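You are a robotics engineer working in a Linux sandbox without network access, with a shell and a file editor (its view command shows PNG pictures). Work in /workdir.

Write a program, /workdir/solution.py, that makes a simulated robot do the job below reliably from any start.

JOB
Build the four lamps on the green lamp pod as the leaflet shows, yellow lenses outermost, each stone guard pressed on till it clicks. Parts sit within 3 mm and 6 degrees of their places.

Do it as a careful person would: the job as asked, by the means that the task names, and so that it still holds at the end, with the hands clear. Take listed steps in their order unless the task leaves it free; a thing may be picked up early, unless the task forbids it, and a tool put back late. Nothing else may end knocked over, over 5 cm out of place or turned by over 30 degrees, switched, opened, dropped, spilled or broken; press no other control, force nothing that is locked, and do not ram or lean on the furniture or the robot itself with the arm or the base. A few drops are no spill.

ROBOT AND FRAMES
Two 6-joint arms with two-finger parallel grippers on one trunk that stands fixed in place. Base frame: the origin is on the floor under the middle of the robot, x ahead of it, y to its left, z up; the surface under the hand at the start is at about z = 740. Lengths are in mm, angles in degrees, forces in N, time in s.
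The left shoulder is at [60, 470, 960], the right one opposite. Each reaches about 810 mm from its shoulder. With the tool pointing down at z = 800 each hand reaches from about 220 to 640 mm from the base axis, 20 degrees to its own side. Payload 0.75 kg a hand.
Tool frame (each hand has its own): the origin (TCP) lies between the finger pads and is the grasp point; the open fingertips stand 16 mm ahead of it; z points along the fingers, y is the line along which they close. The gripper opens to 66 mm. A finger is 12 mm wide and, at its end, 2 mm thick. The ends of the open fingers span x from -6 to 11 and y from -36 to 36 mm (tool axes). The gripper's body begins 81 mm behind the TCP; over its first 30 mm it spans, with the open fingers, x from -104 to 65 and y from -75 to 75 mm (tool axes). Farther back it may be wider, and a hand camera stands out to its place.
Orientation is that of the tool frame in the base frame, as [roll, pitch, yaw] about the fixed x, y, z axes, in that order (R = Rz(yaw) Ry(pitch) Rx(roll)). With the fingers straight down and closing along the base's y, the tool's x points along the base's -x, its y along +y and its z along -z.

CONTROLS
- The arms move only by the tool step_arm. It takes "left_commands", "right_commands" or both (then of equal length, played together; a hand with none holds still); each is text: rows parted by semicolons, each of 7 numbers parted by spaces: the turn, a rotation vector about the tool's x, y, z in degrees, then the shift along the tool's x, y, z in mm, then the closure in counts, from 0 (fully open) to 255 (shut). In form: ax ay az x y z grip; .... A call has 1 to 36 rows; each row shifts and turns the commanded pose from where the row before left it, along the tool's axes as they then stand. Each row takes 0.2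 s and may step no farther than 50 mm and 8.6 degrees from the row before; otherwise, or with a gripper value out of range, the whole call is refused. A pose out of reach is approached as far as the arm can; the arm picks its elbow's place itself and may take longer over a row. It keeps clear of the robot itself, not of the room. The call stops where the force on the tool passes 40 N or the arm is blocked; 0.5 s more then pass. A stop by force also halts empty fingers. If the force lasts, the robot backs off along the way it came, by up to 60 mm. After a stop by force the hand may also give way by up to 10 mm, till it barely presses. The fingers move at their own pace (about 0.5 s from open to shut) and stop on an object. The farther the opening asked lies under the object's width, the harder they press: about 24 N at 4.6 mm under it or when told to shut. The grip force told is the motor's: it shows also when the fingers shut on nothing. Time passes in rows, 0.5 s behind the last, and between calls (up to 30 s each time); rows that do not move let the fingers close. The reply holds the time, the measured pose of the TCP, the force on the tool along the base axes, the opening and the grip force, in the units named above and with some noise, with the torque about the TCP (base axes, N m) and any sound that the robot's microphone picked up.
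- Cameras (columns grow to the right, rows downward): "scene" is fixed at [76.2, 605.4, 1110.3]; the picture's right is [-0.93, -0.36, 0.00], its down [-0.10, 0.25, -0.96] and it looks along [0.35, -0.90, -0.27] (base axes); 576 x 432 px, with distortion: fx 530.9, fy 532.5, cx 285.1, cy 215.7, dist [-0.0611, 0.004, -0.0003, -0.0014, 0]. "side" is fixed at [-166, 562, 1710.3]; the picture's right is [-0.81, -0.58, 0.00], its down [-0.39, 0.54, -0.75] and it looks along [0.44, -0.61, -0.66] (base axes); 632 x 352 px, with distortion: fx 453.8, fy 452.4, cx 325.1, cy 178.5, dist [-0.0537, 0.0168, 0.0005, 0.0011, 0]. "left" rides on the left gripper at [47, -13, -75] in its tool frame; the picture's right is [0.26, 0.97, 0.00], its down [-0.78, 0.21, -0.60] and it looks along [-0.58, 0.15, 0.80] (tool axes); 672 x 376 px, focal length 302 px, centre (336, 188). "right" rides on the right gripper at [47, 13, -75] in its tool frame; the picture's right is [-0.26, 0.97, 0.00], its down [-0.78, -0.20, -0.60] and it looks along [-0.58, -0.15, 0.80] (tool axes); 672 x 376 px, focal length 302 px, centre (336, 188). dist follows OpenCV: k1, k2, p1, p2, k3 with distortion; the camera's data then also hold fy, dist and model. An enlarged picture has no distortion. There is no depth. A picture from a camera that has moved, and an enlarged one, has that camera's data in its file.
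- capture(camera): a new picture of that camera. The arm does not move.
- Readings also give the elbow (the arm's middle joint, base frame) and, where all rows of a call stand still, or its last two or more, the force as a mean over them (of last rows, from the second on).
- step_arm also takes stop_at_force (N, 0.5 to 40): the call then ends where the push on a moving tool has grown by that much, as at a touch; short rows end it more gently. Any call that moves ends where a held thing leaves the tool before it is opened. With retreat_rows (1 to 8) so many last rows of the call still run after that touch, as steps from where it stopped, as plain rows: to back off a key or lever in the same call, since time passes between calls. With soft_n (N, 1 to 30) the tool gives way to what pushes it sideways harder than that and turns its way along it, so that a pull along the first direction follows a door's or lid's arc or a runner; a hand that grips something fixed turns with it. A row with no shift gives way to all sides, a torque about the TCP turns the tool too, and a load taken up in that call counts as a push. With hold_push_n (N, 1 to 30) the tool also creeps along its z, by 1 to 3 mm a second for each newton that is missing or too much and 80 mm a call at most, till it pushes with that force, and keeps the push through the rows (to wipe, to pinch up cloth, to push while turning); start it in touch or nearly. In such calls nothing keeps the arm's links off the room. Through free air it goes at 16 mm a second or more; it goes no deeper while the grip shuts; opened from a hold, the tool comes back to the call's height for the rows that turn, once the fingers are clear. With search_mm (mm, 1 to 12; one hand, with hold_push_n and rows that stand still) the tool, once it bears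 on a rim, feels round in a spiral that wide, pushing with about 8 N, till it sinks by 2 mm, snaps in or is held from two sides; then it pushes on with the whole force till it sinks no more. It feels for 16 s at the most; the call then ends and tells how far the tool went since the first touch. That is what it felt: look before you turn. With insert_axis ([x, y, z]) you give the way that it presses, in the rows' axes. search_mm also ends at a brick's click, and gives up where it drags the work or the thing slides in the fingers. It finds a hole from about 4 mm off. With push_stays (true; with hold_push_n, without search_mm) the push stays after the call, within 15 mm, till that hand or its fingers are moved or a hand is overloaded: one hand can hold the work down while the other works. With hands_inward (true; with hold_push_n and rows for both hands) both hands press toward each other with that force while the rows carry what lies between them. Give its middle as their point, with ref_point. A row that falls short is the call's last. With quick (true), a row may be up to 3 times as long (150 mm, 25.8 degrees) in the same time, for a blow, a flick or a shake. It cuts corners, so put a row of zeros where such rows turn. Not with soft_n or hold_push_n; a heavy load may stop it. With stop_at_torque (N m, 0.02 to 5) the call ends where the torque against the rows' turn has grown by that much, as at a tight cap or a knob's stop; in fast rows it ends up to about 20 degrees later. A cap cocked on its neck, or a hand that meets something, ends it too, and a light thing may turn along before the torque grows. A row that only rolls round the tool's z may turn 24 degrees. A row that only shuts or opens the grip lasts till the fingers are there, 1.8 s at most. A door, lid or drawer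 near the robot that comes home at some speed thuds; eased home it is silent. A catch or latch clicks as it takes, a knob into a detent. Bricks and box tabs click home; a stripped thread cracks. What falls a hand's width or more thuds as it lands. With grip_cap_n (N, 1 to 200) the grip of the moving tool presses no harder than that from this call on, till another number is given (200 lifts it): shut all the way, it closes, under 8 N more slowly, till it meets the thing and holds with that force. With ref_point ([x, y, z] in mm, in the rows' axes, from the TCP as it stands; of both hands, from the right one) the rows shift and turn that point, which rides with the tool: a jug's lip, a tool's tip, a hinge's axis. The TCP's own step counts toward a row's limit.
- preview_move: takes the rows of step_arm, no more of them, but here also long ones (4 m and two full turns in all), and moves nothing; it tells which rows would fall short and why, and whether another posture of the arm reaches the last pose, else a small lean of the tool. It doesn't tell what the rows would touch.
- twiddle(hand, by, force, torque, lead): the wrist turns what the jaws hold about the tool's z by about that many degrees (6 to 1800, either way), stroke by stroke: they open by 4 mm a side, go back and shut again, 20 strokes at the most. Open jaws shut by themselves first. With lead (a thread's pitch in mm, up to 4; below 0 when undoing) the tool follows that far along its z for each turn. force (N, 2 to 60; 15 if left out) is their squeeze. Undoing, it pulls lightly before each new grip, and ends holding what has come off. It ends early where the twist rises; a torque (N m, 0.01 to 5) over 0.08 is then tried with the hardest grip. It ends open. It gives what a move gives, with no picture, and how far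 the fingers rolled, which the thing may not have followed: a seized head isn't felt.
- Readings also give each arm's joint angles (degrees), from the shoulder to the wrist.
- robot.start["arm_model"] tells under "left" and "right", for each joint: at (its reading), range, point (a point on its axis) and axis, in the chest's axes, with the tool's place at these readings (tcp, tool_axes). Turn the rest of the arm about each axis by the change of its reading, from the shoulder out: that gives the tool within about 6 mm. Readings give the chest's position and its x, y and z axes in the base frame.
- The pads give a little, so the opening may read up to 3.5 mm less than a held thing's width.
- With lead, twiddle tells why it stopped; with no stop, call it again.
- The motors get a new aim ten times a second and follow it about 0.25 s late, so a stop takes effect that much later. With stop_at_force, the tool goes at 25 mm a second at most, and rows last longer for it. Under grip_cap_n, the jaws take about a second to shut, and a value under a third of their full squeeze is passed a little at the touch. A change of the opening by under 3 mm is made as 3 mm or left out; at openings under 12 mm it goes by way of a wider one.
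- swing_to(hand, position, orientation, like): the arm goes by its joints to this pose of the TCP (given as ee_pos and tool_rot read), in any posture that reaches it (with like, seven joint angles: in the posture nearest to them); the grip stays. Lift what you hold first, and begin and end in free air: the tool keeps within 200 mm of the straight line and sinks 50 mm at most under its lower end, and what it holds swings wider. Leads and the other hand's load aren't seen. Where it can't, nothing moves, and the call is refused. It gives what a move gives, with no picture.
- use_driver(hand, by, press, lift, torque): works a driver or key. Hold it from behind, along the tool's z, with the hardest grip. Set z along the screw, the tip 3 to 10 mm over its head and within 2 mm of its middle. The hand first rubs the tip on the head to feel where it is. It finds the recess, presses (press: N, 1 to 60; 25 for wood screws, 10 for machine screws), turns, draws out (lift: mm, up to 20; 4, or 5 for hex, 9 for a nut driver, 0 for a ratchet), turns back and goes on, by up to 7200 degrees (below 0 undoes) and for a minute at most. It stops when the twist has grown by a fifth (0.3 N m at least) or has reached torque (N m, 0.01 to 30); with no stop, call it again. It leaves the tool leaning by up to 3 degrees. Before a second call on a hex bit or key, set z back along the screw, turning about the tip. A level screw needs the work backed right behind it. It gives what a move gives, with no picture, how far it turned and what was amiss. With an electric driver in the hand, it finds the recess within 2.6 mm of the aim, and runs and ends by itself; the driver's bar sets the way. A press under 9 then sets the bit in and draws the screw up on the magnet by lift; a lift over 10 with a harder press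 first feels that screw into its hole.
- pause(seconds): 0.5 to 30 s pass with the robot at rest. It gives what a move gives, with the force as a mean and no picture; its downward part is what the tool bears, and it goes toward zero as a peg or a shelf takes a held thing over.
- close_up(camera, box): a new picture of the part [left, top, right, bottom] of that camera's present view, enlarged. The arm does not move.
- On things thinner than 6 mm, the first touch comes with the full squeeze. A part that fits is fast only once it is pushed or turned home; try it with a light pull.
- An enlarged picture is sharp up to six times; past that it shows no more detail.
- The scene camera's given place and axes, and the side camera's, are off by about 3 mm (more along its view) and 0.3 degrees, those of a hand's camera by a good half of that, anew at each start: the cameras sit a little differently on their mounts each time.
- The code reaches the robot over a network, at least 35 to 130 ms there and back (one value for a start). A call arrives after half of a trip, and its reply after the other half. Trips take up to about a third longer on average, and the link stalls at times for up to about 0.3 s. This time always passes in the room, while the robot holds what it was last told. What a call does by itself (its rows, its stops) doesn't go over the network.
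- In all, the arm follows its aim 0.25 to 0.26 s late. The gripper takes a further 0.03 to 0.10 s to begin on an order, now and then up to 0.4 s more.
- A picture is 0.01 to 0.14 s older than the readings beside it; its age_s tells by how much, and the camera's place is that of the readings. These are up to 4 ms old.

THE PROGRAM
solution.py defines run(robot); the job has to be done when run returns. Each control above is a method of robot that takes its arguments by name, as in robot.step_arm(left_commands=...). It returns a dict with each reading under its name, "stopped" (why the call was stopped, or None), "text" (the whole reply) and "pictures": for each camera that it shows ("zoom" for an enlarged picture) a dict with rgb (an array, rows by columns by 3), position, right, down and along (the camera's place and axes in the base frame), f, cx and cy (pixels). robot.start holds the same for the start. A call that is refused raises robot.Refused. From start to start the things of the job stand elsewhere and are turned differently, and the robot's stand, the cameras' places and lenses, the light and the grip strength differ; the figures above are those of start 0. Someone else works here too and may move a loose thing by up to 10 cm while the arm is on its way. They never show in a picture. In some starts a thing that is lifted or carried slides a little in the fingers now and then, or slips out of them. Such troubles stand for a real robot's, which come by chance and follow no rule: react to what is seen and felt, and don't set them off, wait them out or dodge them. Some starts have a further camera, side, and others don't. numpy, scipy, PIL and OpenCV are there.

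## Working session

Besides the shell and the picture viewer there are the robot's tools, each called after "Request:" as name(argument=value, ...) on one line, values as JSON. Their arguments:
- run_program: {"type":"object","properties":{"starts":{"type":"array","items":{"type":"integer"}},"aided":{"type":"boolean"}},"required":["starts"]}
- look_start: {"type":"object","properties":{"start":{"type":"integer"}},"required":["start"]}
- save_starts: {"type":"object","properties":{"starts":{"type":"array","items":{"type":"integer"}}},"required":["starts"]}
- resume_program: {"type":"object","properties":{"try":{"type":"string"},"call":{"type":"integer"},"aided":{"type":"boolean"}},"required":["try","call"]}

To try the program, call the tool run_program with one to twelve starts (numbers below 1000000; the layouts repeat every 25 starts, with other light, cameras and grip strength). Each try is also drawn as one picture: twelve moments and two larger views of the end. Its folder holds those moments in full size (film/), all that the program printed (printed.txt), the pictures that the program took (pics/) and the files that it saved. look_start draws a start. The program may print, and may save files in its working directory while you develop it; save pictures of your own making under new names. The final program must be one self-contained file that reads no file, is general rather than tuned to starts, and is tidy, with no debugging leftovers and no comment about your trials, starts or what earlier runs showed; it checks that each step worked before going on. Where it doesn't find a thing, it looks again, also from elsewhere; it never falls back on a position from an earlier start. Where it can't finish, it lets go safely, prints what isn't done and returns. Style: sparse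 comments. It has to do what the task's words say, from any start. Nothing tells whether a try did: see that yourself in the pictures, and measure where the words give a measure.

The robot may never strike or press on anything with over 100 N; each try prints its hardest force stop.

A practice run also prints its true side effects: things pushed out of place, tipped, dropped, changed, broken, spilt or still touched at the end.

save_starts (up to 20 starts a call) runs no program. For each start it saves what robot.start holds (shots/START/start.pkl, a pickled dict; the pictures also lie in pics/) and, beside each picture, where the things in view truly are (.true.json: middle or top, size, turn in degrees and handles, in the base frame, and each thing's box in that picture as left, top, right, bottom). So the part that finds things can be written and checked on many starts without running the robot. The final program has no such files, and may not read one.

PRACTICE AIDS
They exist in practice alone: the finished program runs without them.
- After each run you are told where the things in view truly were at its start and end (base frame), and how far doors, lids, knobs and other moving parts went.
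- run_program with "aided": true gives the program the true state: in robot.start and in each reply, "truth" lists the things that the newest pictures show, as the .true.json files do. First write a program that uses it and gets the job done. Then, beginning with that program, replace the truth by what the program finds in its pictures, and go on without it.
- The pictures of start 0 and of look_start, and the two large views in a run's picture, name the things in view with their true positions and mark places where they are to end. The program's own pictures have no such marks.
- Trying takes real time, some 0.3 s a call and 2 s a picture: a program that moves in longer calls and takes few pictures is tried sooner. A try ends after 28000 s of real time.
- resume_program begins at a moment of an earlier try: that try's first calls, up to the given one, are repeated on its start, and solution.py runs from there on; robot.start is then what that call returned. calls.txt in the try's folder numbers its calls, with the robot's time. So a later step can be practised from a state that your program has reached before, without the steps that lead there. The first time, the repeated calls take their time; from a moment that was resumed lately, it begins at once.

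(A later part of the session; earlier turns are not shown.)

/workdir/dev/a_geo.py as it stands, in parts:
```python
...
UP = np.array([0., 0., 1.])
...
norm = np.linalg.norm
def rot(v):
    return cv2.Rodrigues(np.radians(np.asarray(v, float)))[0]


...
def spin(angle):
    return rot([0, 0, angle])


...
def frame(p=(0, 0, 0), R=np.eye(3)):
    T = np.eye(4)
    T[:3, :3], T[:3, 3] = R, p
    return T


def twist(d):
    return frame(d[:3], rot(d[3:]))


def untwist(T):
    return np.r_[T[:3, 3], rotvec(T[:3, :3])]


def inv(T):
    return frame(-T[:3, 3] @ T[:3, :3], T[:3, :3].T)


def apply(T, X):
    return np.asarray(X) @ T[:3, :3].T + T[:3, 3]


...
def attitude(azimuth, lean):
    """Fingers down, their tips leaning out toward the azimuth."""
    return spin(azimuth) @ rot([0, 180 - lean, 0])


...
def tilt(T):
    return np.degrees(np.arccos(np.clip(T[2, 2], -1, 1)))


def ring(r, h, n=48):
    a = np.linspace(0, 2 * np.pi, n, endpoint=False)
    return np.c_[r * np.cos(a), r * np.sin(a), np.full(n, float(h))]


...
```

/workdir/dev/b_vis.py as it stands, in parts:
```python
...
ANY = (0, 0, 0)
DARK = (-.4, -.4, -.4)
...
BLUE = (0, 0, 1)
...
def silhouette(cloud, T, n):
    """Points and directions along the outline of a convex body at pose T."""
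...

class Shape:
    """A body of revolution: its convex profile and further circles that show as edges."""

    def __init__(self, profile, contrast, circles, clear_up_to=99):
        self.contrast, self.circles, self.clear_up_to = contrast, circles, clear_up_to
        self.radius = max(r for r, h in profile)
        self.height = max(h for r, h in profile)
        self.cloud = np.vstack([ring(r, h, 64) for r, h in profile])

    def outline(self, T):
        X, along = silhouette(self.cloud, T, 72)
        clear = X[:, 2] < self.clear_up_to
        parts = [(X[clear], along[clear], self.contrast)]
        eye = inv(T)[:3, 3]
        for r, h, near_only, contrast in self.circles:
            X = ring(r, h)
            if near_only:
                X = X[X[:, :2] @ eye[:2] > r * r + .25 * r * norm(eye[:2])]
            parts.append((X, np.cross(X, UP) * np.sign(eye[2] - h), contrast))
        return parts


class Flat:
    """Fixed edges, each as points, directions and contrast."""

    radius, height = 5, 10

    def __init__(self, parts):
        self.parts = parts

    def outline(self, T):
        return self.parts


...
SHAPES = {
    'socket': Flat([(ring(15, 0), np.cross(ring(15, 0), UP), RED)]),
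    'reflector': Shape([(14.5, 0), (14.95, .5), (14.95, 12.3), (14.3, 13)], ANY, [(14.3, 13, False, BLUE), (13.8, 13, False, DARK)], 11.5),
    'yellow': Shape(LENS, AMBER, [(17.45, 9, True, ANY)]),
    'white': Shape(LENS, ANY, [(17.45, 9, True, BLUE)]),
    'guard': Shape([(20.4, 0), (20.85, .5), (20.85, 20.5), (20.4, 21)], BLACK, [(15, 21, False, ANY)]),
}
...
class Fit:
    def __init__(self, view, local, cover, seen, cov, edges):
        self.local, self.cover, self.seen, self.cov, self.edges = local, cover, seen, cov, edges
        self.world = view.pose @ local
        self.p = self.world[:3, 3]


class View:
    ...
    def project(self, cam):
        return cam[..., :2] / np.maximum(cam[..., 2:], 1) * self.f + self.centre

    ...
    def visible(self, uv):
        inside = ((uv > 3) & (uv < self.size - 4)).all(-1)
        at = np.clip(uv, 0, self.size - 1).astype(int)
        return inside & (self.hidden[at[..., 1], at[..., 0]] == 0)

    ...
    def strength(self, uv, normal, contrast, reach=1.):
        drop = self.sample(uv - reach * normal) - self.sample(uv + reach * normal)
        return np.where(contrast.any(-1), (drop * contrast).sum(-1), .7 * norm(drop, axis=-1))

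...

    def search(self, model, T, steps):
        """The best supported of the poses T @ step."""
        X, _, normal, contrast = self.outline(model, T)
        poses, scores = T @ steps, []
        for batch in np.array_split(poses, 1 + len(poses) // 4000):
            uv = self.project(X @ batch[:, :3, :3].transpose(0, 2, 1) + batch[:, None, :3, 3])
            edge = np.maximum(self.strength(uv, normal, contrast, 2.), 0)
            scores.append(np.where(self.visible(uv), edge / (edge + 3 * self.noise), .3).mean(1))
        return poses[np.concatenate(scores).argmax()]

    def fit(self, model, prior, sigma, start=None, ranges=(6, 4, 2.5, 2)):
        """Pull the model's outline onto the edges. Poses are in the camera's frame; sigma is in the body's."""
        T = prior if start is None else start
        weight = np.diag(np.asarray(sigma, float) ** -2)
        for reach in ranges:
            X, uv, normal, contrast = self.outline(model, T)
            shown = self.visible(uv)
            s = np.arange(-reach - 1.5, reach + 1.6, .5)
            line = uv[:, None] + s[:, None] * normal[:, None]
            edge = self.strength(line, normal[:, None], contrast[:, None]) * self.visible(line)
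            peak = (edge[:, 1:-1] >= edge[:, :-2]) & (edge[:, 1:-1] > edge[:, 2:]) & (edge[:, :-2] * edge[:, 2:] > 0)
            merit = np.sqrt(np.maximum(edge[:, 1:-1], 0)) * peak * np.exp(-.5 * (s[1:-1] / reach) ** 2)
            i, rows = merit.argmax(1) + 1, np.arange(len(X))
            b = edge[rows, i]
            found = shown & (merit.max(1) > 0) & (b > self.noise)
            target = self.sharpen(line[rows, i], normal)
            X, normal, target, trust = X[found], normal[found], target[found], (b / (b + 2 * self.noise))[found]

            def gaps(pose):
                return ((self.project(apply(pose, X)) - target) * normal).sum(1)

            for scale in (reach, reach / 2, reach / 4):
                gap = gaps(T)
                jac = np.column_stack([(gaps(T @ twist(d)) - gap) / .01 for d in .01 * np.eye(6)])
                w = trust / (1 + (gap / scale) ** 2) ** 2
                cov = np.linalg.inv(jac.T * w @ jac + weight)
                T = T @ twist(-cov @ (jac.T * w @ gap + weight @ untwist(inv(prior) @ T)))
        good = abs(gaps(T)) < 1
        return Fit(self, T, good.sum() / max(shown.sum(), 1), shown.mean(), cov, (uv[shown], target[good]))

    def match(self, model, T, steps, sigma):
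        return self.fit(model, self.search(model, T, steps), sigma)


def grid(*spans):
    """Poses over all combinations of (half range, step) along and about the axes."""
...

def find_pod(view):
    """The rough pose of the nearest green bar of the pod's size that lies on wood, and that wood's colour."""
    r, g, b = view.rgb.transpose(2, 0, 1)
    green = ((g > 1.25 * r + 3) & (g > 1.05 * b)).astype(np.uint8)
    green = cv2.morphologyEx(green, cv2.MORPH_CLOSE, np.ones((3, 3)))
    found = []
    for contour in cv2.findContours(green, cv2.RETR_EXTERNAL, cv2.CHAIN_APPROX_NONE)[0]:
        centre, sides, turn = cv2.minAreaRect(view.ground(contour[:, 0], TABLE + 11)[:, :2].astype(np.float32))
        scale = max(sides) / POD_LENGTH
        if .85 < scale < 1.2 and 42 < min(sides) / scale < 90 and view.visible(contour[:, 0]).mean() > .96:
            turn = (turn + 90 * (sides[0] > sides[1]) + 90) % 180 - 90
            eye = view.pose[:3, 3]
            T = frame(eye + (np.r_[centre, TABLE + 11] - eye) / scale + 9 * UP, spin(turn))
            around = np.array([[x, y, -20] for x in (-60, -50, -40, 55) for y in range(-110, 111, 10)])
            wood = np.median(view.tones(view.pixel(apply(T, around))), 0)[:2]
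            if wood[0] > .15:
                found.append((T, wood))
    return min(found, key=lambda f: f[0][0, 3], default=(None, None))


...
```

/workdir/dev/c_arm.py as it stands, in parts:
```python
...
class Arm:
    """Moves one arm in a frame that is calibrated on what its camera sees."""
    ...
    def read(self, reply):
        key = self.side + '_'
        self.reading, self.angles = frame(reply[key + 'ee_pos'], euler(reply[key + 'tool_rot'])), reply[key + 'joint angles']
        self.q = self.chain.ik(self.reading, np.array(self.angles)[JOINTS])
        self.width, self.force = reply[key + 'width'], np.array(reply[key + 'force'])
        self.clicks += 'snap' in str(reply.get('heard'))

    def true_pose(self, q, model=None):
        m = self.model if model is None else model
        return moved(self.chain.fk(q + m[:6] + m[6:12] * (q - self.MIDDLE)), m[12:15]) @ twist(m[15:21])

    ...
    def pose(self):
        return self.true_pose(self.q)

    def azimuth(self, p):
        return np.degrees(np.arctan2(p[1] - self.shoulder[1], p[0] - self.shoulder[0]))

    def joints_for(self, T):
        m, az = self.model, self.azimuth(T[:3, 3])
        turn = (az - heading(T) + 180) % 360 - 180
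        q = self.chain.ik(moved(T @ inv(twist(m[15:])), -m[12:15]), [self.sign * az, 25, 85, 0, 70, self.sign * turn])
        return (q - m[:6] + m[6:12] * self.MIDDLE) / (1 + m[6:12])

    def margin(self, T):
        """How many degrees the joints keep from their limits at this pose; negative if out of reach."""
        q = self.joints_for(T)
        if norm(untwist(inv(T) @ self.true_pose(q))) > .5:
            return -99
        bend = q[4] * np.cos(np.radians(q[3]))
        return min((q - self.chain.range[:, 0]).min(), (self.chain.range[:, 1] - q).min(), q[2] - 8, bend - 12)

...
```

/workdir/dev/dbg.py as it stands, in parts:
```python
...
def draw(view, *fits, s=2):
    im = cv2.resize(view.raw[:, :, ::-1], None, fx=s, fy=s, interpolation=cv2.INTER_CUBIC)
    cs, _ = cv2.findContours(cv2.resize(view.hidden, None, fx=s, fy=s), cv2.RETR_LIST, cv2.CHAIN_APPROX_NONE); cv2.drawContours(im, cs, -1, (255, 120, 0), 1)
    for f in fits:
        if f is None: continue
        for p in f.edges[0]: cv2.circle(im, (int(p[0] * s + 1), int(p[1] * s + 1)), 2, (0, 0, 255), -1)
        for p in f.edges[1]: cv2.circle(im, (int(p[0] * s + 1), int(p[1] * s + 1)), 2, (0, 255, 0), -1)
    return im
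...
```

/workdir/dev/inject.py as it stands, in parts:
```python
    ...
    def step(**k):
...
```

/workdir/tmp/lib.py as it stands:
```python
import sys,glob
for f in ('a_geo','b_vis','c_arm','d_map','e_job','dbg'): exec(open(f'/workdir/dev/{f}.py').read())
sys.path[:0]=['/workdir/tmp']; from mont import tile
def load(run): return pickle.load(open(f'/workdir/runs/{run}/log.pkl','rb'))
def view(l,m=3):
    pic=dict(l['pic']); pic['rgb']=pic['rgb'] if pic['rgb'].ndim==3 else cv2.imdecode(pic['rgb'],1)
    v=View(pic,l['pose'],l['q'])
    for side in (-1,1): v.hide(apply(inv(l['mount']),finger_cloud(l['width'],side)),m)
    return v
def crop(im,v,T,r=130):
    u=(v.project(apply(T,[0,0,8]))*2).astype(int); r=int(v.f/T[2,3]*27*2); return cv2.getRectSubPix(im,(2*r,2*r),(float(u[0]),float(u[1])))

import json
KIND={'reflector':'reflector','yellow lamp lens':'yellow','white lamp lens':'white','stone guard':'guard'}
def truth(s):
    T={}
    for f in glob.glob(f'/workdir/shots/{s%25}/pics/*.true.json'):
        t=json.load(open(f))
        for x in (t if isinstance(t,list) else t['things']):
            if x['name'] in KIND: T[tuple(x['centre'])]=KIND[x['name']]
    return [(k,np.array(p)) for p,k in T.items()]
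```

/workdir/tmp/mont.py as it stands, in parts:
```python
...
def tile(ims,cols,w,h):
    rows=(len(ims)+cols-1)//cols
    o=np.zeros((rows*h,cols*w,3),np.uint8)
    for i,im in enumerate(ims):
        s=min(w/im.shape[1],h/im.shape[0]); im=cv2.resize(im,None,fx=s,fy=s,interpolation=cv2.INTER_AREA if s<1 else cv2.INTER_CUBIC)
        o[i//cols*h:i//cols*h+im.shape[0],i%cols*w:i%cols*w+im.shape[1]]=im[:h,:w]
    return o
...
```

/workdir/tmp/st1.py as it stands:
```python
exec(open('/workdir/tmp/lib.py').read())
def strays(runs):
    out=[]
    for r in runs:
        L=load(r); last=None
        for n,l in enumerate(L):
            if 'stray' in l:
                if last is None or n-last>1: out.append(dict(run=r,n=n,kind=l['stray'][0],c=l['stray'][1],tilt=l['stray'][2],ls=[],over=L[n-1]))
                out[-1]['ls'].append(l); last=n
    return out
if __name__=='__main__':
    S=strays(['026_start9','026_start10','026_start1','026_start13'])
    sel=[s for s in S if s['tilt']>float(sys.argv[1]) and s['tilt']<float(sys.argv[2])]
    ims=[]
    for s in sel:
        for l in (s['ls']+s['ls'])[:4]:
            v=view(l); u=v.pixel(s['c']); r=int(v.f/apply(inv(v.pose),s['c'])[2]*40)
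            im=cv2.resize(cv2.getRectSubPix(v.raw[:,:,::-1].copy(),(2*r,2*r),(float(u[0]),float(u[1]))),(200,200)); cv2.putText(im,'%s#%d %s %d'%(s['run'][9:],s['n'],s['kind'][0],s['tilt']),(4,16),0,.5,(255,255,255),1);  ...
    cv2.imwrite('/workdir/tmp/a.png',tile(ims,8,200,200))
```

View /workdir/tmp/b.png

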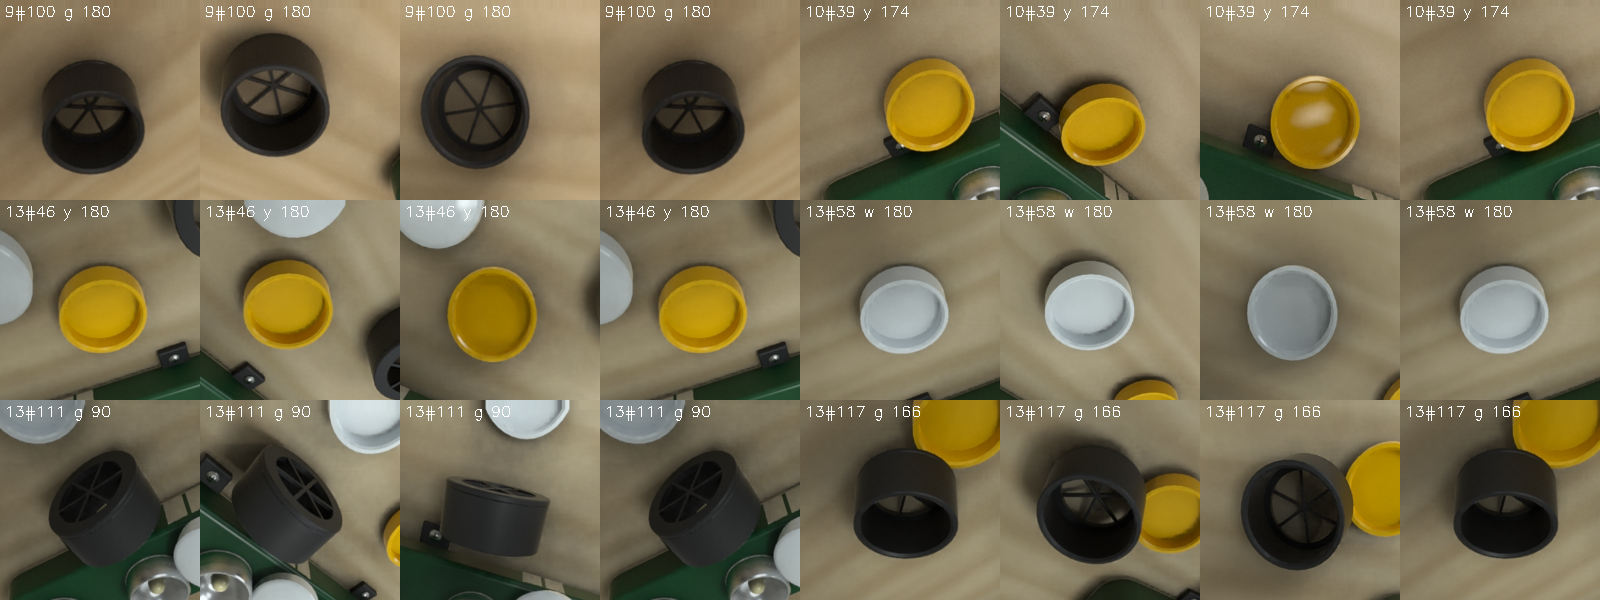

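View /workdir/tmp/a.png

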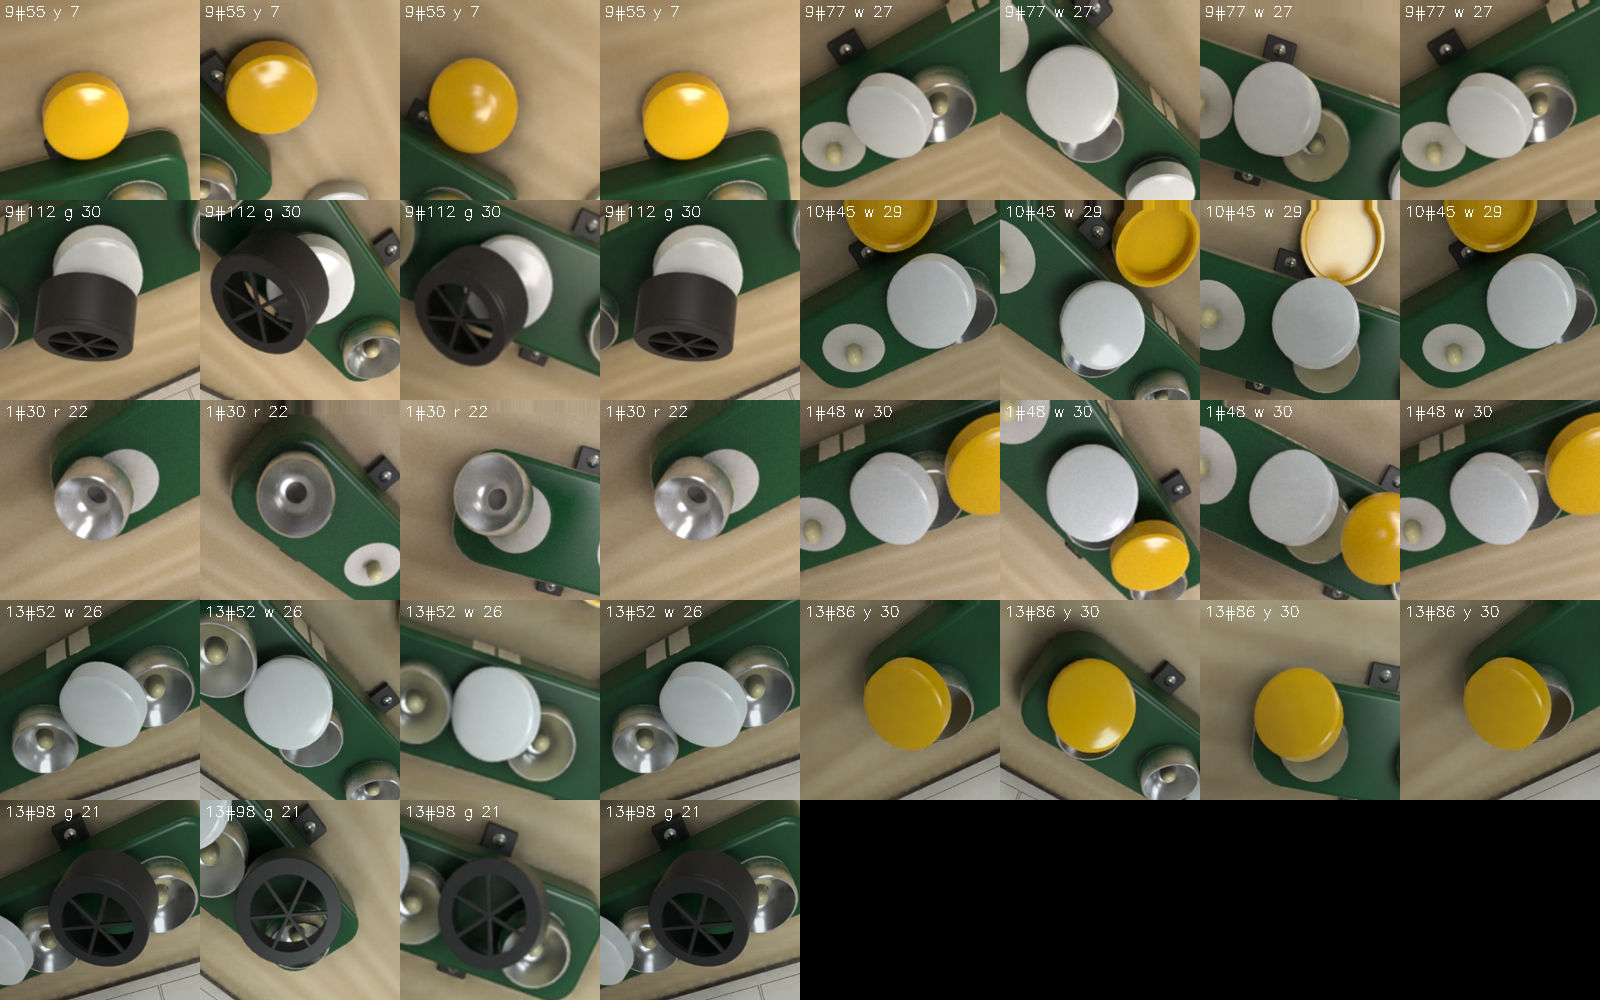

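```bash
cd /workdir && cat > tmp/fl.py <<'E'
exec(open('/workdir/tmp/lib.py').read())
import types
start=pickle.load(open('/workdir/shots/9/start.pkl','rb'))
A=Arm(types.SimpleNamespace(start=start),'right')
print(A.chain.range.T, A.shoulder)
def info(T):
    q=A.joints_for(T)
    if norm(untwist(inv(T)@A.true_pose(q)))>.5: return -99,q
    return min((q-A.chain.range[:,0]).min(),(A.chain.range[:,1]-q).min(),q[2]-8,q[4]-12,120-abs(q[3])),q
for lean,z in ((-44,750),(-36,750),(50,750),(85,805)):
    print('lean',lean,'rows: radius; cols: turn -120..120 step 20 ; new margin / old margin')
    for r in (250,300,350,400,450,500,550,600):
        p=np.array([60+r*np.cos(.6),-470+r*np.sin(.6),z]); row=[]
        for turn in range(-120,121,20):
            T=frame(p,attitude(A.azimuth(p)+turn,lean)); m,q=info(T); row.append('%4d/%-4d'%(m,A.margin(T)))
        print(r,''.join(row))
p=np.array([400,-240,805.])
for lean,turn in ((85,60),(85,90),(85,-90),(85,0),(-44,0),(-44,60),(-44,90)): print(lean,turn,info(frame(p,attitude(A.azimuth(p)+turn,lean))))
E
python tmp/fl.py
```

```text
[[-175. -104.    2. -175. -105. -175.]
 [ 175.   70.  178.  175.  126.  175.]] [  60.1 -469.7  960.1]
lean -44 rows: radius; cols: turn -120..120 step 20 ; new margin / old margin
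250   30/-6    37/13    36/29    34/34    32/32    30/30    30/30    30/30    32/32    34/34    36/29    37/13    30/-6  
300   32/-5    36/15    33/32    30/30    27/27    25/25    25/25    25/25    27/27    30/30    33/32    36/15    32/-5  
350   32/-3    33/17    29/29    25/25    21/21    19/19    18/18    19/19    21/21    25/25    29/29    33/17    32/-3  
400   33/0     29/20    24/24    19/19    14/14    11/11    10/10    11/11    14/14    19/19    24/24    29/20    33/0   
450   29/4     24/24    17/17    11/11     4/4      0/0     -3/-3     0/0      4/4     11/11    17/17    24/24    29/4   
500   24/8     17/17     9/9      0/0    -99/-99  -99/-99  -99/-99  -99/-99  -99/-99    0/0      9/9     17/17    24/8   
550   17/14     9/9     -3/-3   -99/-99  -99/-99  -99/-99  -99/-99  -99/-99  -99/-99  -99/-99   -3/-3     9/9     17/14  
600    9/9     -4/-4   -99/-99  -99/-99  -99/-99  -99/-99  -99/-99  -99/-99  -99/-99  -99/-99  -99/-99   -4/-4     9/9   
lean -36 rows: radius; cols: turn -120..120 step 20 ; new margin / old margin
250   24/-6    29/10    36/24    39/36    37/37    35/35    35/35    35/35    37/37    39/36    36/24    29/10    24/-6  
300   24/-3    32/13    37/28    34/34    32/32    30/30    30/30    30/30    32/32    34/34    37/28    32/13    24/-4  
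350   25/0     35/17    33/33    29/29    26/26    24/24    24/24    24/24    26/26    29/29    33/33    35/16    25/0   
400   26/3     32/21    27/27    23/23    19/19    17/17    16/16    17/17    19/19    23/23    27/27    32/21    26/3   
450   29/8     26/26    21/21    16/16    11/11     7/7      6/6      7/7     11/11    16/16    21/21    26/26    29/8   
500   25/14    20/20    13/13     6/6     -3/-3   -99/-99  -99/-99  -99/-99   -3/-3     6/6     13/13    20/20    25/14  
550   19/19    11/11     1/1    -99/-99  -99/-99  -99/-99  -99/-99  -99/-99  -99/-99  -99/-99    1/1     11/11    19/19  
600   10/10    -1/-1   -99/-99  -99/-99  -99/-99  -99/-99  -99/-99  -99/-99  -99/-99  -99/-99  -99/-99   -1/-1    10/10  
lean 50 rows: radius; cols: turn -120..120 step 20 ; new margin / old margin
250    9/9     10/10     5/5     -4/-5   -17/-31  -23/-66  -92/-92  -23/-66  -17/-31   -4/-5     5/5     10/10     9/9   
300   14/14    16/16    13/13     5/-5    -6/-31  -25/-60  -76/-76  -25/-60   -6/-31    5/-5    13/13    16/16    14/14  
350   19/19    22/22    21/18    14/-4     3/-29  -25/-53  -65/-65  -25/-53    3/-29   14/-4    21/18    22/22    19/19  
400   15/15    21/21    26/20    24/-2    11/-25  -24/-46  -56/-56  -24/-46   11/-25   24/-2    26/20    21/21    15/15  
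450    7/7     14/14    21/21    27/0     16/-21  -20/-40  -47/-47  -20/-40   16/-21   27/0     21/21    14/14     7/7   
500   -6/-6     6/6     15/15    22/4     23/-16  -14/-33  -39/-39  -14/-33   23/-16   22/4     15/15     6/6     -6/-6  
550  -99/-99   -9/-9     7/7     16/9     22/-10   -4/-26  -32/-32   -4/-26   22/-10   16/9      7/7     -9/-9   -99/-99 
600  -99/-99  -99/-99   -7/-7     8/8     15/-4     9/-18  -24/-24    9/-18   15/-4     8/8     -7/-7   -99/-99  -99/-99 
lean 85 rows: radius; cols: turn -120..120 step 20 ; new margin / old margin
250    7/7      6/6      0/0    -10/-10  -26/-26  -44/-47 -154/-154 -44/-47  -26/-26  -10/-10    0/0      5/5      7/7   
300   13/13    12/12     6/6     -4/-4   -18/-27  -28/-74 -136/-136 -28/-74  -18/-27   -4/-4     6/6     12/12    13/13  
350    9/9     14/14    13/13     3/-4    -9/-37  -17/-83 -121/-121 -17/-83   -9/-37    3/-4    13/13    14/14     9/9   
400    2/2      9/9     16/16    10/-10   -1/-43  -22/-83 -108/-108 -22/-83   -1/-43   10/-10   16/16     9/9      2/2   
450  -10/-10    3/3     11/11    18/-14    4/-46  -25/-80  -98/-98  -25/-80    4/-46   18/-14   11/11     3/3     -9/-9  
500  -99/-99   -7/-7     5/5     14/-16    3/-46  -26/-75  -89/-89  -26/-75    3/-46   14/-16    5/5     -7/-7   -99/-99 
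550  -99/-99  -99/-99   -2/-2     9/-17    3/-44  -26/-69  -80/-80  -26/-69    3/-44    9/-17   -2/-2   -99/-99  -99/-99 
600  -99/-99  -99/-99  -99/-99    1/-16    4/-40  -26/-62  -72/-72  -26/-62    4/-40    1/-16  -99/-99  -99/-99  -99/-99 
85 60 (np.float64(12.127252805660078), array([   5. ,   49.6,  113.3,   89.5,   84.9, -162.9]))
85 90 (np.float64(12.17389176873725), array([   8.2,   57.8,   87.6,   65.5,  100. , -148.8]))
85 -90 (np.float64(12.169617548915689), array([ 59.9,  57.8,  87.6, -65.5, 100. , 148.7]))
85 0 (np.float64(-106.68238009399298), array([ 34. ,  47.7, 142. ,  -0. , -94.7,  -0. ]))
-44 0 (np.float64(14.769995121710352), array([ 34. ,  55.2,  61.2,  -0. , 107.6,  -0. ]))
-44 60 (np.float64(24.79432567794172), array([ 48.1,  45.2,  81.8, -30. ,  87.3, -35.1]))
-44 90 (np.float64(33.52718010456929), array([ 52.7,  36.5,  99.9, -45.1,  68.5, -44.6]))
```

```bash
cd /workdir && mkdir -p old/dev_025 && cp dev/[a-e]_*.py dev/dbg.py old/dev_025/ && python - <<'E'
import re
p='/workdir/dev/b_vis.py'; s=open(p).read()
old=s[s.index('class Shape:'):s.index('class Flat:')]
new='''class Shape:
    """A body of revolution: its convex profile, the circles that show from above, and those of its hollow."""

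    def __init__(self, profile, contrast, circles, hollow, clear_up_to=99):
        self.contrast, self.circles, self.hollow, self.clear_up_to = contrast, circles, hollow, clear_up_to
        self.radius = max(r for r, h in profile)
        self.height = max(h for r, h in profile)
        self.middle = self.height / 2 * UP
        self.cloud = np.vstack([ring(r, h, 64) for r, h in profile])

    def outline(self, T):
        eye = inv(T)[:3, 3]
        X, along = silhouette(self.cloud, T, 72)
        clear = (X[:, 2] < self.clear_up_to) | (eye[2] < self.height)
        parts = [(X[clear], along[clear], self.contrast)]
        circles = [c for c in self.circles if eye[2] > c[1]] if eye[2] > 0 else [(self.radius, 0, True, ANY)]
        for r, h, near_only, contrast in circles:
            X = ring(r, h)
            if near_only:
                X = X[X[:, :2] @ eye[:2] > r * r + .25 * r * norm(eye[:2])]
            parts.append((X, np.cross(X, UP) * np.sign(eye[2] - h), contrast))
        for r, h in self.hollow if eye[2] < 0 else ():
            X = ring(r, h)
            X = X[norm(X + (eye - X) * h / (h - eye[2]), axis=1) < self.hollow[0][0] + .01]
            parts.append((X, np.cross(X, UP), ANY))
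        return parts


'''
s=s.replace(old,new)
s=s.replace("[(14.3, 13, False, BLUE), (13.8, 13, False, DARK)], 11.5)","[(14.3, 13, False, BLUE), (13.8, 13, False, DARK)], [(4.5, 0)], 11.5)")
s=s.replace("[(17.45, 9, True, ANY)])","[(17.45, 9, True, ANY)], [(15.5, 0), (15.5, 7)])")
s=s.replace("[(17.45, 9, True, BLUE)])","[(17.45, 9, True, BLUE)], [(15.5, 0), (15.5, 7)])")
s=s.replace("[(15, 21, False, ANY)])","[(15, 21, False, ANY)], [(18, 0), (15, 20)])")
old=s[s.index('    def search(self'):s.index('    def fit(self')]
new='''    def support(self, model, T, steps, blur=2.):
        """How well edges bear out each of the poses T @ step."""
        X, _, normal, contrast = self.outline(model, T)
        scores = []
        for batch in np.array_split(T @ steps, 1 + len(steps) // 4000):
            uv = self.project(X @ batch[:, :3, :3].transpose(0, 2, 1) + batch[:, None, :3, 3])
            edge = np.maximum(self.strength(uv, normal, contrast, blur), 0)
            scores.append(np.where(self.visible(uv), edge / (edge + 1.5 * blur * self.noise), .3).mean(1))
        return np.concatenate(scores)

    def search(self, model, T, steps):
        return T @ steps[self.support(model, T, steps).argmax()]

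'''
s=s.replace(old,new)
s=s.replace('''        self.p = self.world[:3, 3]
''','''        self.p = self.world[:3, 3]
        self.evidence = len(edges[0]) * (cover - .5)
''')
s=s.replace('''def find_pod(view):''','''def find_pose(views, shape, p):
    """The pose, any way up, of a part with its middle near p, and the share of its outline that bears it out."""

    def improve(T, steps, blur):
        steps = frame(shape.middle) @ steps @ frame(-shape.middle)
        score = sum(view.support(shape, inv(view.pose) @ T, steps, blur * view.f / norm(view.pose[:3, 3] - p)) for view in views)
        return score.max(), T @ steps[score.argmax()]

    attitudes = [spin(turn) @ rot([0, angle, 0]) for angle in range(0, 181, 18)
                 for turn in np.linspace(0, 360, max(1, round(18 * np.sin(np.radians(angle)))), endpoint=False)]
    rough = sorted((improve(frame(p - R @ shape.middle, R), grid((9, 3), (9, 3), (9, 3)), 2) for R in attitudes), key=lambda r: -r[0])
    results = []
    for _, T in rough[:5]:
        for T in (T, T @ frame(2 * shape.middle, rot([180, 0, 0]))):
            for size in (2, 1):
                T = improve(T, grid(*[(1.4 * size, 1.4 * size)] * 3, *[(6 * size, 3 * size)] * 2), size * .7)[1]
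            fits = [view.match(shape, inv(view.pose) @ T, grid((3, .6), (3, .6), (3, 3)), [2, 2, 2, 2, 2, .01]) for view in views]
            mean = np.mean([untwist(inv(T) @ fit.world) for fit in fits], 0)
            results.append((sum(fit.evidence for fit in fits), T @ twist(mean), np.mean([fit.cover for fit in fits])))
    return max(results, key=lambda r: r[0])[1:]


def find_pod(view):''')
open(p,'w').write(s)
E
cat > tmp/st2.py <<'E'
import sys; src=open('/workdir/tmp/st1.py').read().split("if __name__")[0]; exec(src)
import time
S=strays(['026_start9','026_start10','026_start1','026_start13'])
rng=np.random.default_rng(int(sys.argv[2]) if len(sys.argv)>2 else 0)
for s in S[int(sys.argv[1])::2]:
    views=[view(l) for l in s['ls']]; sh=SHAPES[s['kind']]; t=time.time()
    T,c=find_pose(views,sh,s['c']+rng.normal(0,3,3))
    print(s['run'],s['n'],s['kind'],len(views),'true tilt',s['tilt'],'found %.0f'%tilt(T),apply(T,sh.middle)-s['c'],'cover %.2f'%c,'%.1fs'%(time.time()-t),flush=True)
E
export OMP_NUM_THREADS=1; python tmp/st2.py 0 > tmp/o0 & OMP_NUM_THREADS=1 python tmp/st2.py 1 > tmp/o1; wait; sort -k3,3 -k7n tmp/o0 tmp/o1
```

```text
026_start1 69 guard 3 true tilt 0 found 1 [ 0.5 -3.2  1.5] cover 0.84 2.6s
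026_start13 105 guard 3 true tilt 0 found 0 [ 4.9 -0.4  1.1] cover 0.90 2.6s
026_start13 92 guard 3 true tilt 0 found 1 [ 5.3 -0.5 -0.3] cover 0.86 2.6s
026_start9 106 guard 3 true tilt 0 found 1 [ 4.3 -6.1  0.7] cover 0.87 2.6s
026_start9 118 guard 3 true tilt 0 found 0 [ 6.6 -8.1  0.2] cover 0.75 2.6s
026_start13 98 guard 3 true tilt 21 found 20 [ 5.8 -0.3 -0.5] cover 0.69 2.8s
026_start9 112 guard 3 true tilt 30 found 30 [ 7.4 -9.5 -1. ] cover 0.81 2.6s
026_start13 111 guard 3 true tilt 90 found 90 [ 5.8 -0.8 -0.8] cover 0.72 2.8s
026_start13 117 guard 3 true tilt 166 found 166 [ 5.1 -0.4 -0.7] cover 0.57 2.5s
026_start9 100 guard 3 true tilt 180 found 179 [ 5.1 -9.2 -0.9] cover 0.71 2.6s
026_start1 24 reflector 3 true tilt 0 found 1 [ 1.8 -3.2 -0.3] cover 0.61 2.7s
026_start10 27 reflector 3 true tilt 0 found 2 [ 3.9  7.4 -3.1] cover 0.75 2.6s
026_start13 26 reflector 3 true tilt 0 found 2 [ 5.2 -0.6  0.4] cover 0.70 2.7s
026_start13 36 reflector 3 true tilt 0 found 1 [ 5.3 -0.9  0.2] cover 0.77 2.6s
026_start9 25 reflector 3 true tilt 0 found 0 [10.1 -8.2  0.6] cover 0.68 2.5s
026_start9 48 reflector 3 true tilt 0 found 4 [ 7.5 -9.9 -1.1] cover 0.51 2.6s
026_start1 30 reflector 3 true tilt 22 found 154 [-0.5 -2.6 -0.2] cover 0.58 2.7s
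026_start1 42 white 3 true tilt 0 found 1 [-1.2 -2.5  1.5] cover 1.00 2.5s
026_start1 54 white 3 true tilt 0 found 0 [-0.1 -3.3  1.4] cover 0.94 2.5s
026_start9 61 white 3 true tilt 0 found 0 [ 7.  -7.6  0.6] cover 0.98 2.5s
026_start9 67 white 3 true tilt 0 found 0 [ 7.4 -8.4  0.5] cover 0.97 2.4s
026_start13 52 white 3 true tilt 26 found 26 [ 5.1 -1.1  0.5] cover 0.94 2.4s
026_start9 77 white 3 true tilt 27 found 27 [ 6.1 -8.8  0.8] cover 0.93 2.4s
026_start10 45 white 3 true tilt 29 found 26 [7.  9.3 1.5] cover 0.90 2.5s
026_start1 48 white 3 true tilt 30 found 29 [ 0.6 -3.6  0.4] cover 0.95 2.5s
026_start13 58 white 3 true tilt 180 found 2 [ 5.2 -1.   3.7] cover 0.99 2.5s
026_start1 36 yellow 3 true tilt 0 found 0 [ 0.9 -3.  -0.1] cover 0.98 2.5s
026_start13 80 yellow 3 true tilt 0 found 1 [ 6.2 -2.6 -2.6] cover 0.93 2.4s
026_start9 83 yellow 3 true tilt 0 found 0 [ 6.9 -7.7  0.7] cover 0.97 2.4s
026_start9 89 yellow 3 true tilt 0 found 1 [ 6.3 -7.8  0.8] cover 0.97 2.4s
026_start9 55 yellow 3 true tilt 7 found 6 [ 7.4 -8.3  0.4] cover 0.97 2.4s
026_start13 86 yellow 3 true tilt 30 found 30 [ 4.8 -0.3  0.4] cover 0.97 2.5s
026_start10 39 yellow 3 true tilt 174 found 6 [6.6 9.  4. ] cover 0.98 2.4s
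026_start13 46 yellow 3 true tilt 180 found 0 [ 5.5 -0.8  3.4] cover 0.95 2.5s
```

```bash
cd /workdir && cat > tmp/st3.py <<'E'
import sys; src=open('/workdir/tmp/st1.py').read().split("if __name__")[0]; exec(src)
S=strays(['026_start9','026_start10','026_start1','026_start13'])
ims=[]
for s in S:
    if (s['kind']!='guard' and s['tilt']>100) or (s['kind']=='reflector' and s['tilt']>10):
        views=[view(l) for l in s['ls']]; sh=SHAPES[s['kind']]
        T,c=find_pose(views,sh,s['c'])
        if (tilt(T)>90)!=(s['tilt']>90): T=T@frame((9 if s['kind']!='reflector' else 13)*UP,rot([180,0,0]))
        for v in views:
            f=v.match(sh,inv(v.pose)@T,grid((3, .6), (3, .6), (3, 3)), [2, 2, 2, 2, 2, .01]); print(s['n'],f.cover,f.evidence,len(f.edges[0]))
            a=crop(draw(v,f),v,f.local); b=crop(draw(v),v,f.local); ims+=[a,b]
cv2.imwrite('/workdir/tmp/a.png',tile(ims,6,270,270))
E
python tmp/st3.py
```

```text
39 0.6832298136645962 29.499999999999993 161
39 0.6894409937888198 30.499999999999996 161
39 0.535031847133758 5.499999999999999 157
30 0.5555555555555556 7.5000000000000036 135
30 0.5966386554621849 11.499999999999998 119
30 0.5503875968992248 6.499999999999997 129
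46 0.68125 29.000000000000004 160
46 0.6894409937888198 30.499999999999996 161
46 0.6075949367088608 17.000000000000004 158
58 0.7018633540372671 32.5 161
58 0.7142857142857143 34.5 161
58 0.610062893081761 17.499999999999996 159
```

View /workdir/tmp/a.png

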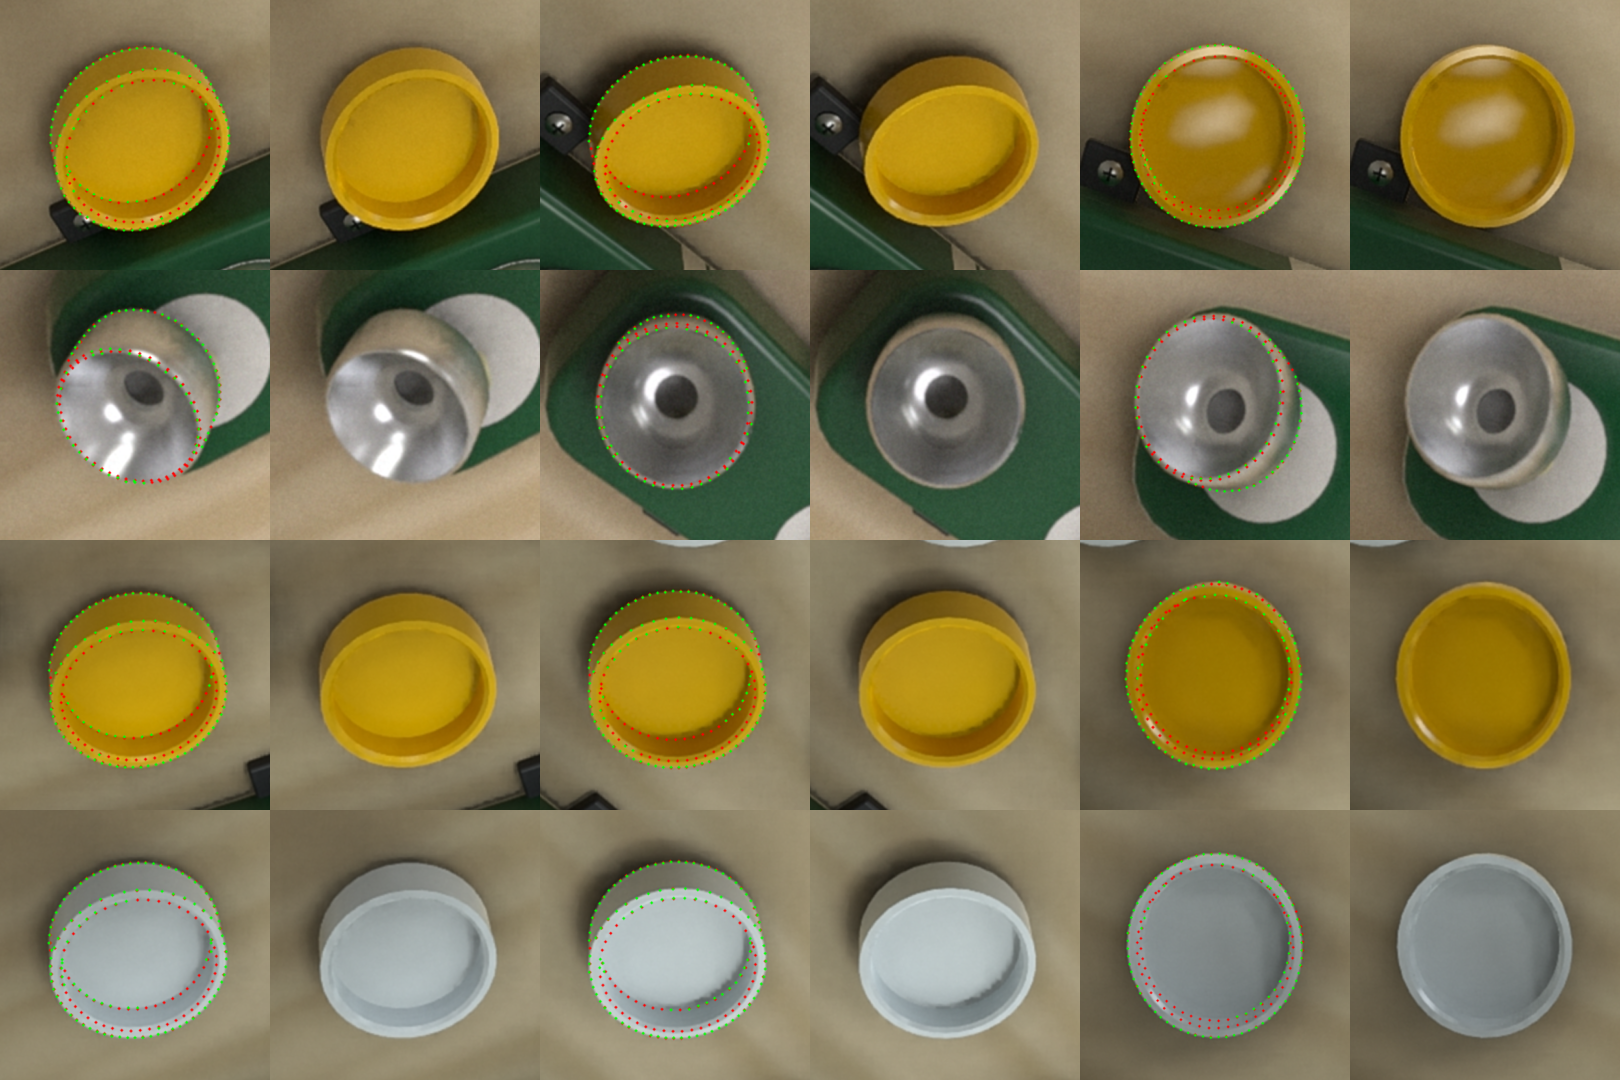

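```bash
cd /workdir && cat > tmp/st4.py <<'E'
import sys; src=open('/workdir/tmp/st1.py').read().split("if __name__")[0]; exec(src)
S=strays(['026_start9','026_start10','026_start1','026_start13'])
def prof(v,T,rs,hs,sel=None):
    out=np.zeros((len(hs),len(rs))); eye=inv(T)[:3,3]
    for i,h in enumerate(hs):
        for j,r in enumerate(rs):
            X=ring(r,h,96)
            if sel: X=X[sel(X,eye,h)]
            if not len(X): continue
            uv=v.project(apply(T,X)); d=v.project(apply(T,X*[1.01,1.01,1]))-uv; d/=norm(d,axis=1)[:,None]
            out[i,j]=np.minimum(v.strength(uv,d,np.zeros((len(X),3)))/v.noise,3).mean()
    return out
np.set_printoptions(precision=2)
A=0;B=0;C=0;D=0
for s in S:
    views=[view(l) for l in s['ls']]; sh=SHAPES[s['kind']]
    if (s['kind'] in('white','yellow') and s['tilt']>100) or (s['kind']=='reflector'):
        T,c=find_pose(views,sh,s['c'])
        if (tilt(T)>90)!=(s['tilt']>90): T=T@frame((9 if s['kind']!='reflector' else 13)*UP,rot([180,0,0]))
        for v in views:
            f=v.match(sh,inv(v.pose)@T,grid((3, .6), (3, .6), (3, 3)), [2, 2, 2, 2, 2, .01])
            if s['kind']!='reflector':
                A=A+prof(v,f.local,np.arange(14.5,16.6,.25),[0,.5,1])/9
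                B=B+prof(v,f.local,np.arange(14.5,16.6,.25),np.arange(6,9.1,.5),lambda X,eye,h: norm(X + (eye - X) * h / (h - eye[2]), axis=1)<15)/9
            else:
                C=C+prof(v,f.local,np.arange(3,6.1,.25),np.arange(0,5.1,.5))/21
                D=D+prof(v,f.local,np.arange(13,15.3,.25),np.arange(12,13.6,.5))/21
print(A);print(B);print(C);print(D)
E
python tmp/st4.py
```

```text
[[1.55 1.82 1.8  1.58 1.69 2.08 2.18 1.87 1.32]
 [1.4  1.8  2.03 2.11 1.74 1.82 2.08 1.8  1.48]
 [1.06 1.76 2.16 2.12 2.07 1.94 1.79 1.7  1.8 ]]
[[1.55 1.83 1.52 1.01 0.87 0.99 1.13 1.16 0.51]
 [1.5  1.88 2.02 1.61 1.02 0.9  1.04 1.15 0.71]
 [1.34 1.67 2.07 2.03 1.69 1.18 0.98 1.08 1.09]
 [1.29 1.43 1.76 2.06 2.   1.76 1.43 1.15 1.1 ]
 [1.29 1.4  1.53 1.71 1.94 1.97 1.86 1.64 1.4 ]
 [1.27 1.37 1.5  1.56 1.62 1.78 1.96 1.94 1.82]
 [1.19 1.29 1.44 1.54 1.52 1.53 1.67 1.9  2.04]]
[[1.44 1.64 1.83 2.   2.05 2.09 2.29 2.27 2.08 2.   2.02 2.02 2.07]
 [1.59 1.77 1.97 2.   2.04 2.4  2.41 2.26 2.04 1.88 1.89 1.99 2.11]
 [1.59 1.88 1.94 2.13 2.52 2.49 2.35 2.22 1.93 1.79 1.84 1.94 2.05]
 [1.46 1.68 2.15 2.55 2.7  2.61 2.33 2.07 1.9  1.79 1.77 1.86 1.95]
 [1.23 1.71 2.21 2.66 2.84 2.65 2.44 2.11 1.81 1.69 1.74 1.73 1.8 ]
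 [1.33 1.61 2.04 2.55 2.76 2.76 2.67 2.28 1.77 1.61 1.56 1.61 1.74]
 [1.43 1.58 1.78 2.23 2.66 2.77 2.73 2.48 1.8  1.46 1.48 1.53 1.67]
 [1.48 1.57 1.74 1.98 2.38 2.65 2.65 2.35 2.02 1.58 1.49 1.52 1.62]
 [1.49 1.63 1.79 1.91 2.11 2.31 2.33 2.23 2.08 1.86 1.69 1.58 1.64]
 [1.57 1.68 1.8  1.88 1.88 1.92 2.02 2.08 2.08 2.03 1.9  1.83 1.71]
 [1.63 1.73 1.76 1.7  1.69 1.77 1.83 1.9  2.01 2.09 2.07 1.98 1.92]]
[[1.66 1.82 2.   2.25 2.44 2.4  2.41 2.35 2.18 1.93]
 [1.51 1.94 2.35 2.48 2.53 2.61 2.54 2.34 2.07 1.7 ]
 [1.49 2.12 2.51 2.64 2.55 2.57 2.56 2.26 1.81 1.53]
 [1.72 2.05 2.45 2.66 2.64 2.4  2.34 2.08 1.73 1.4 ]]
```

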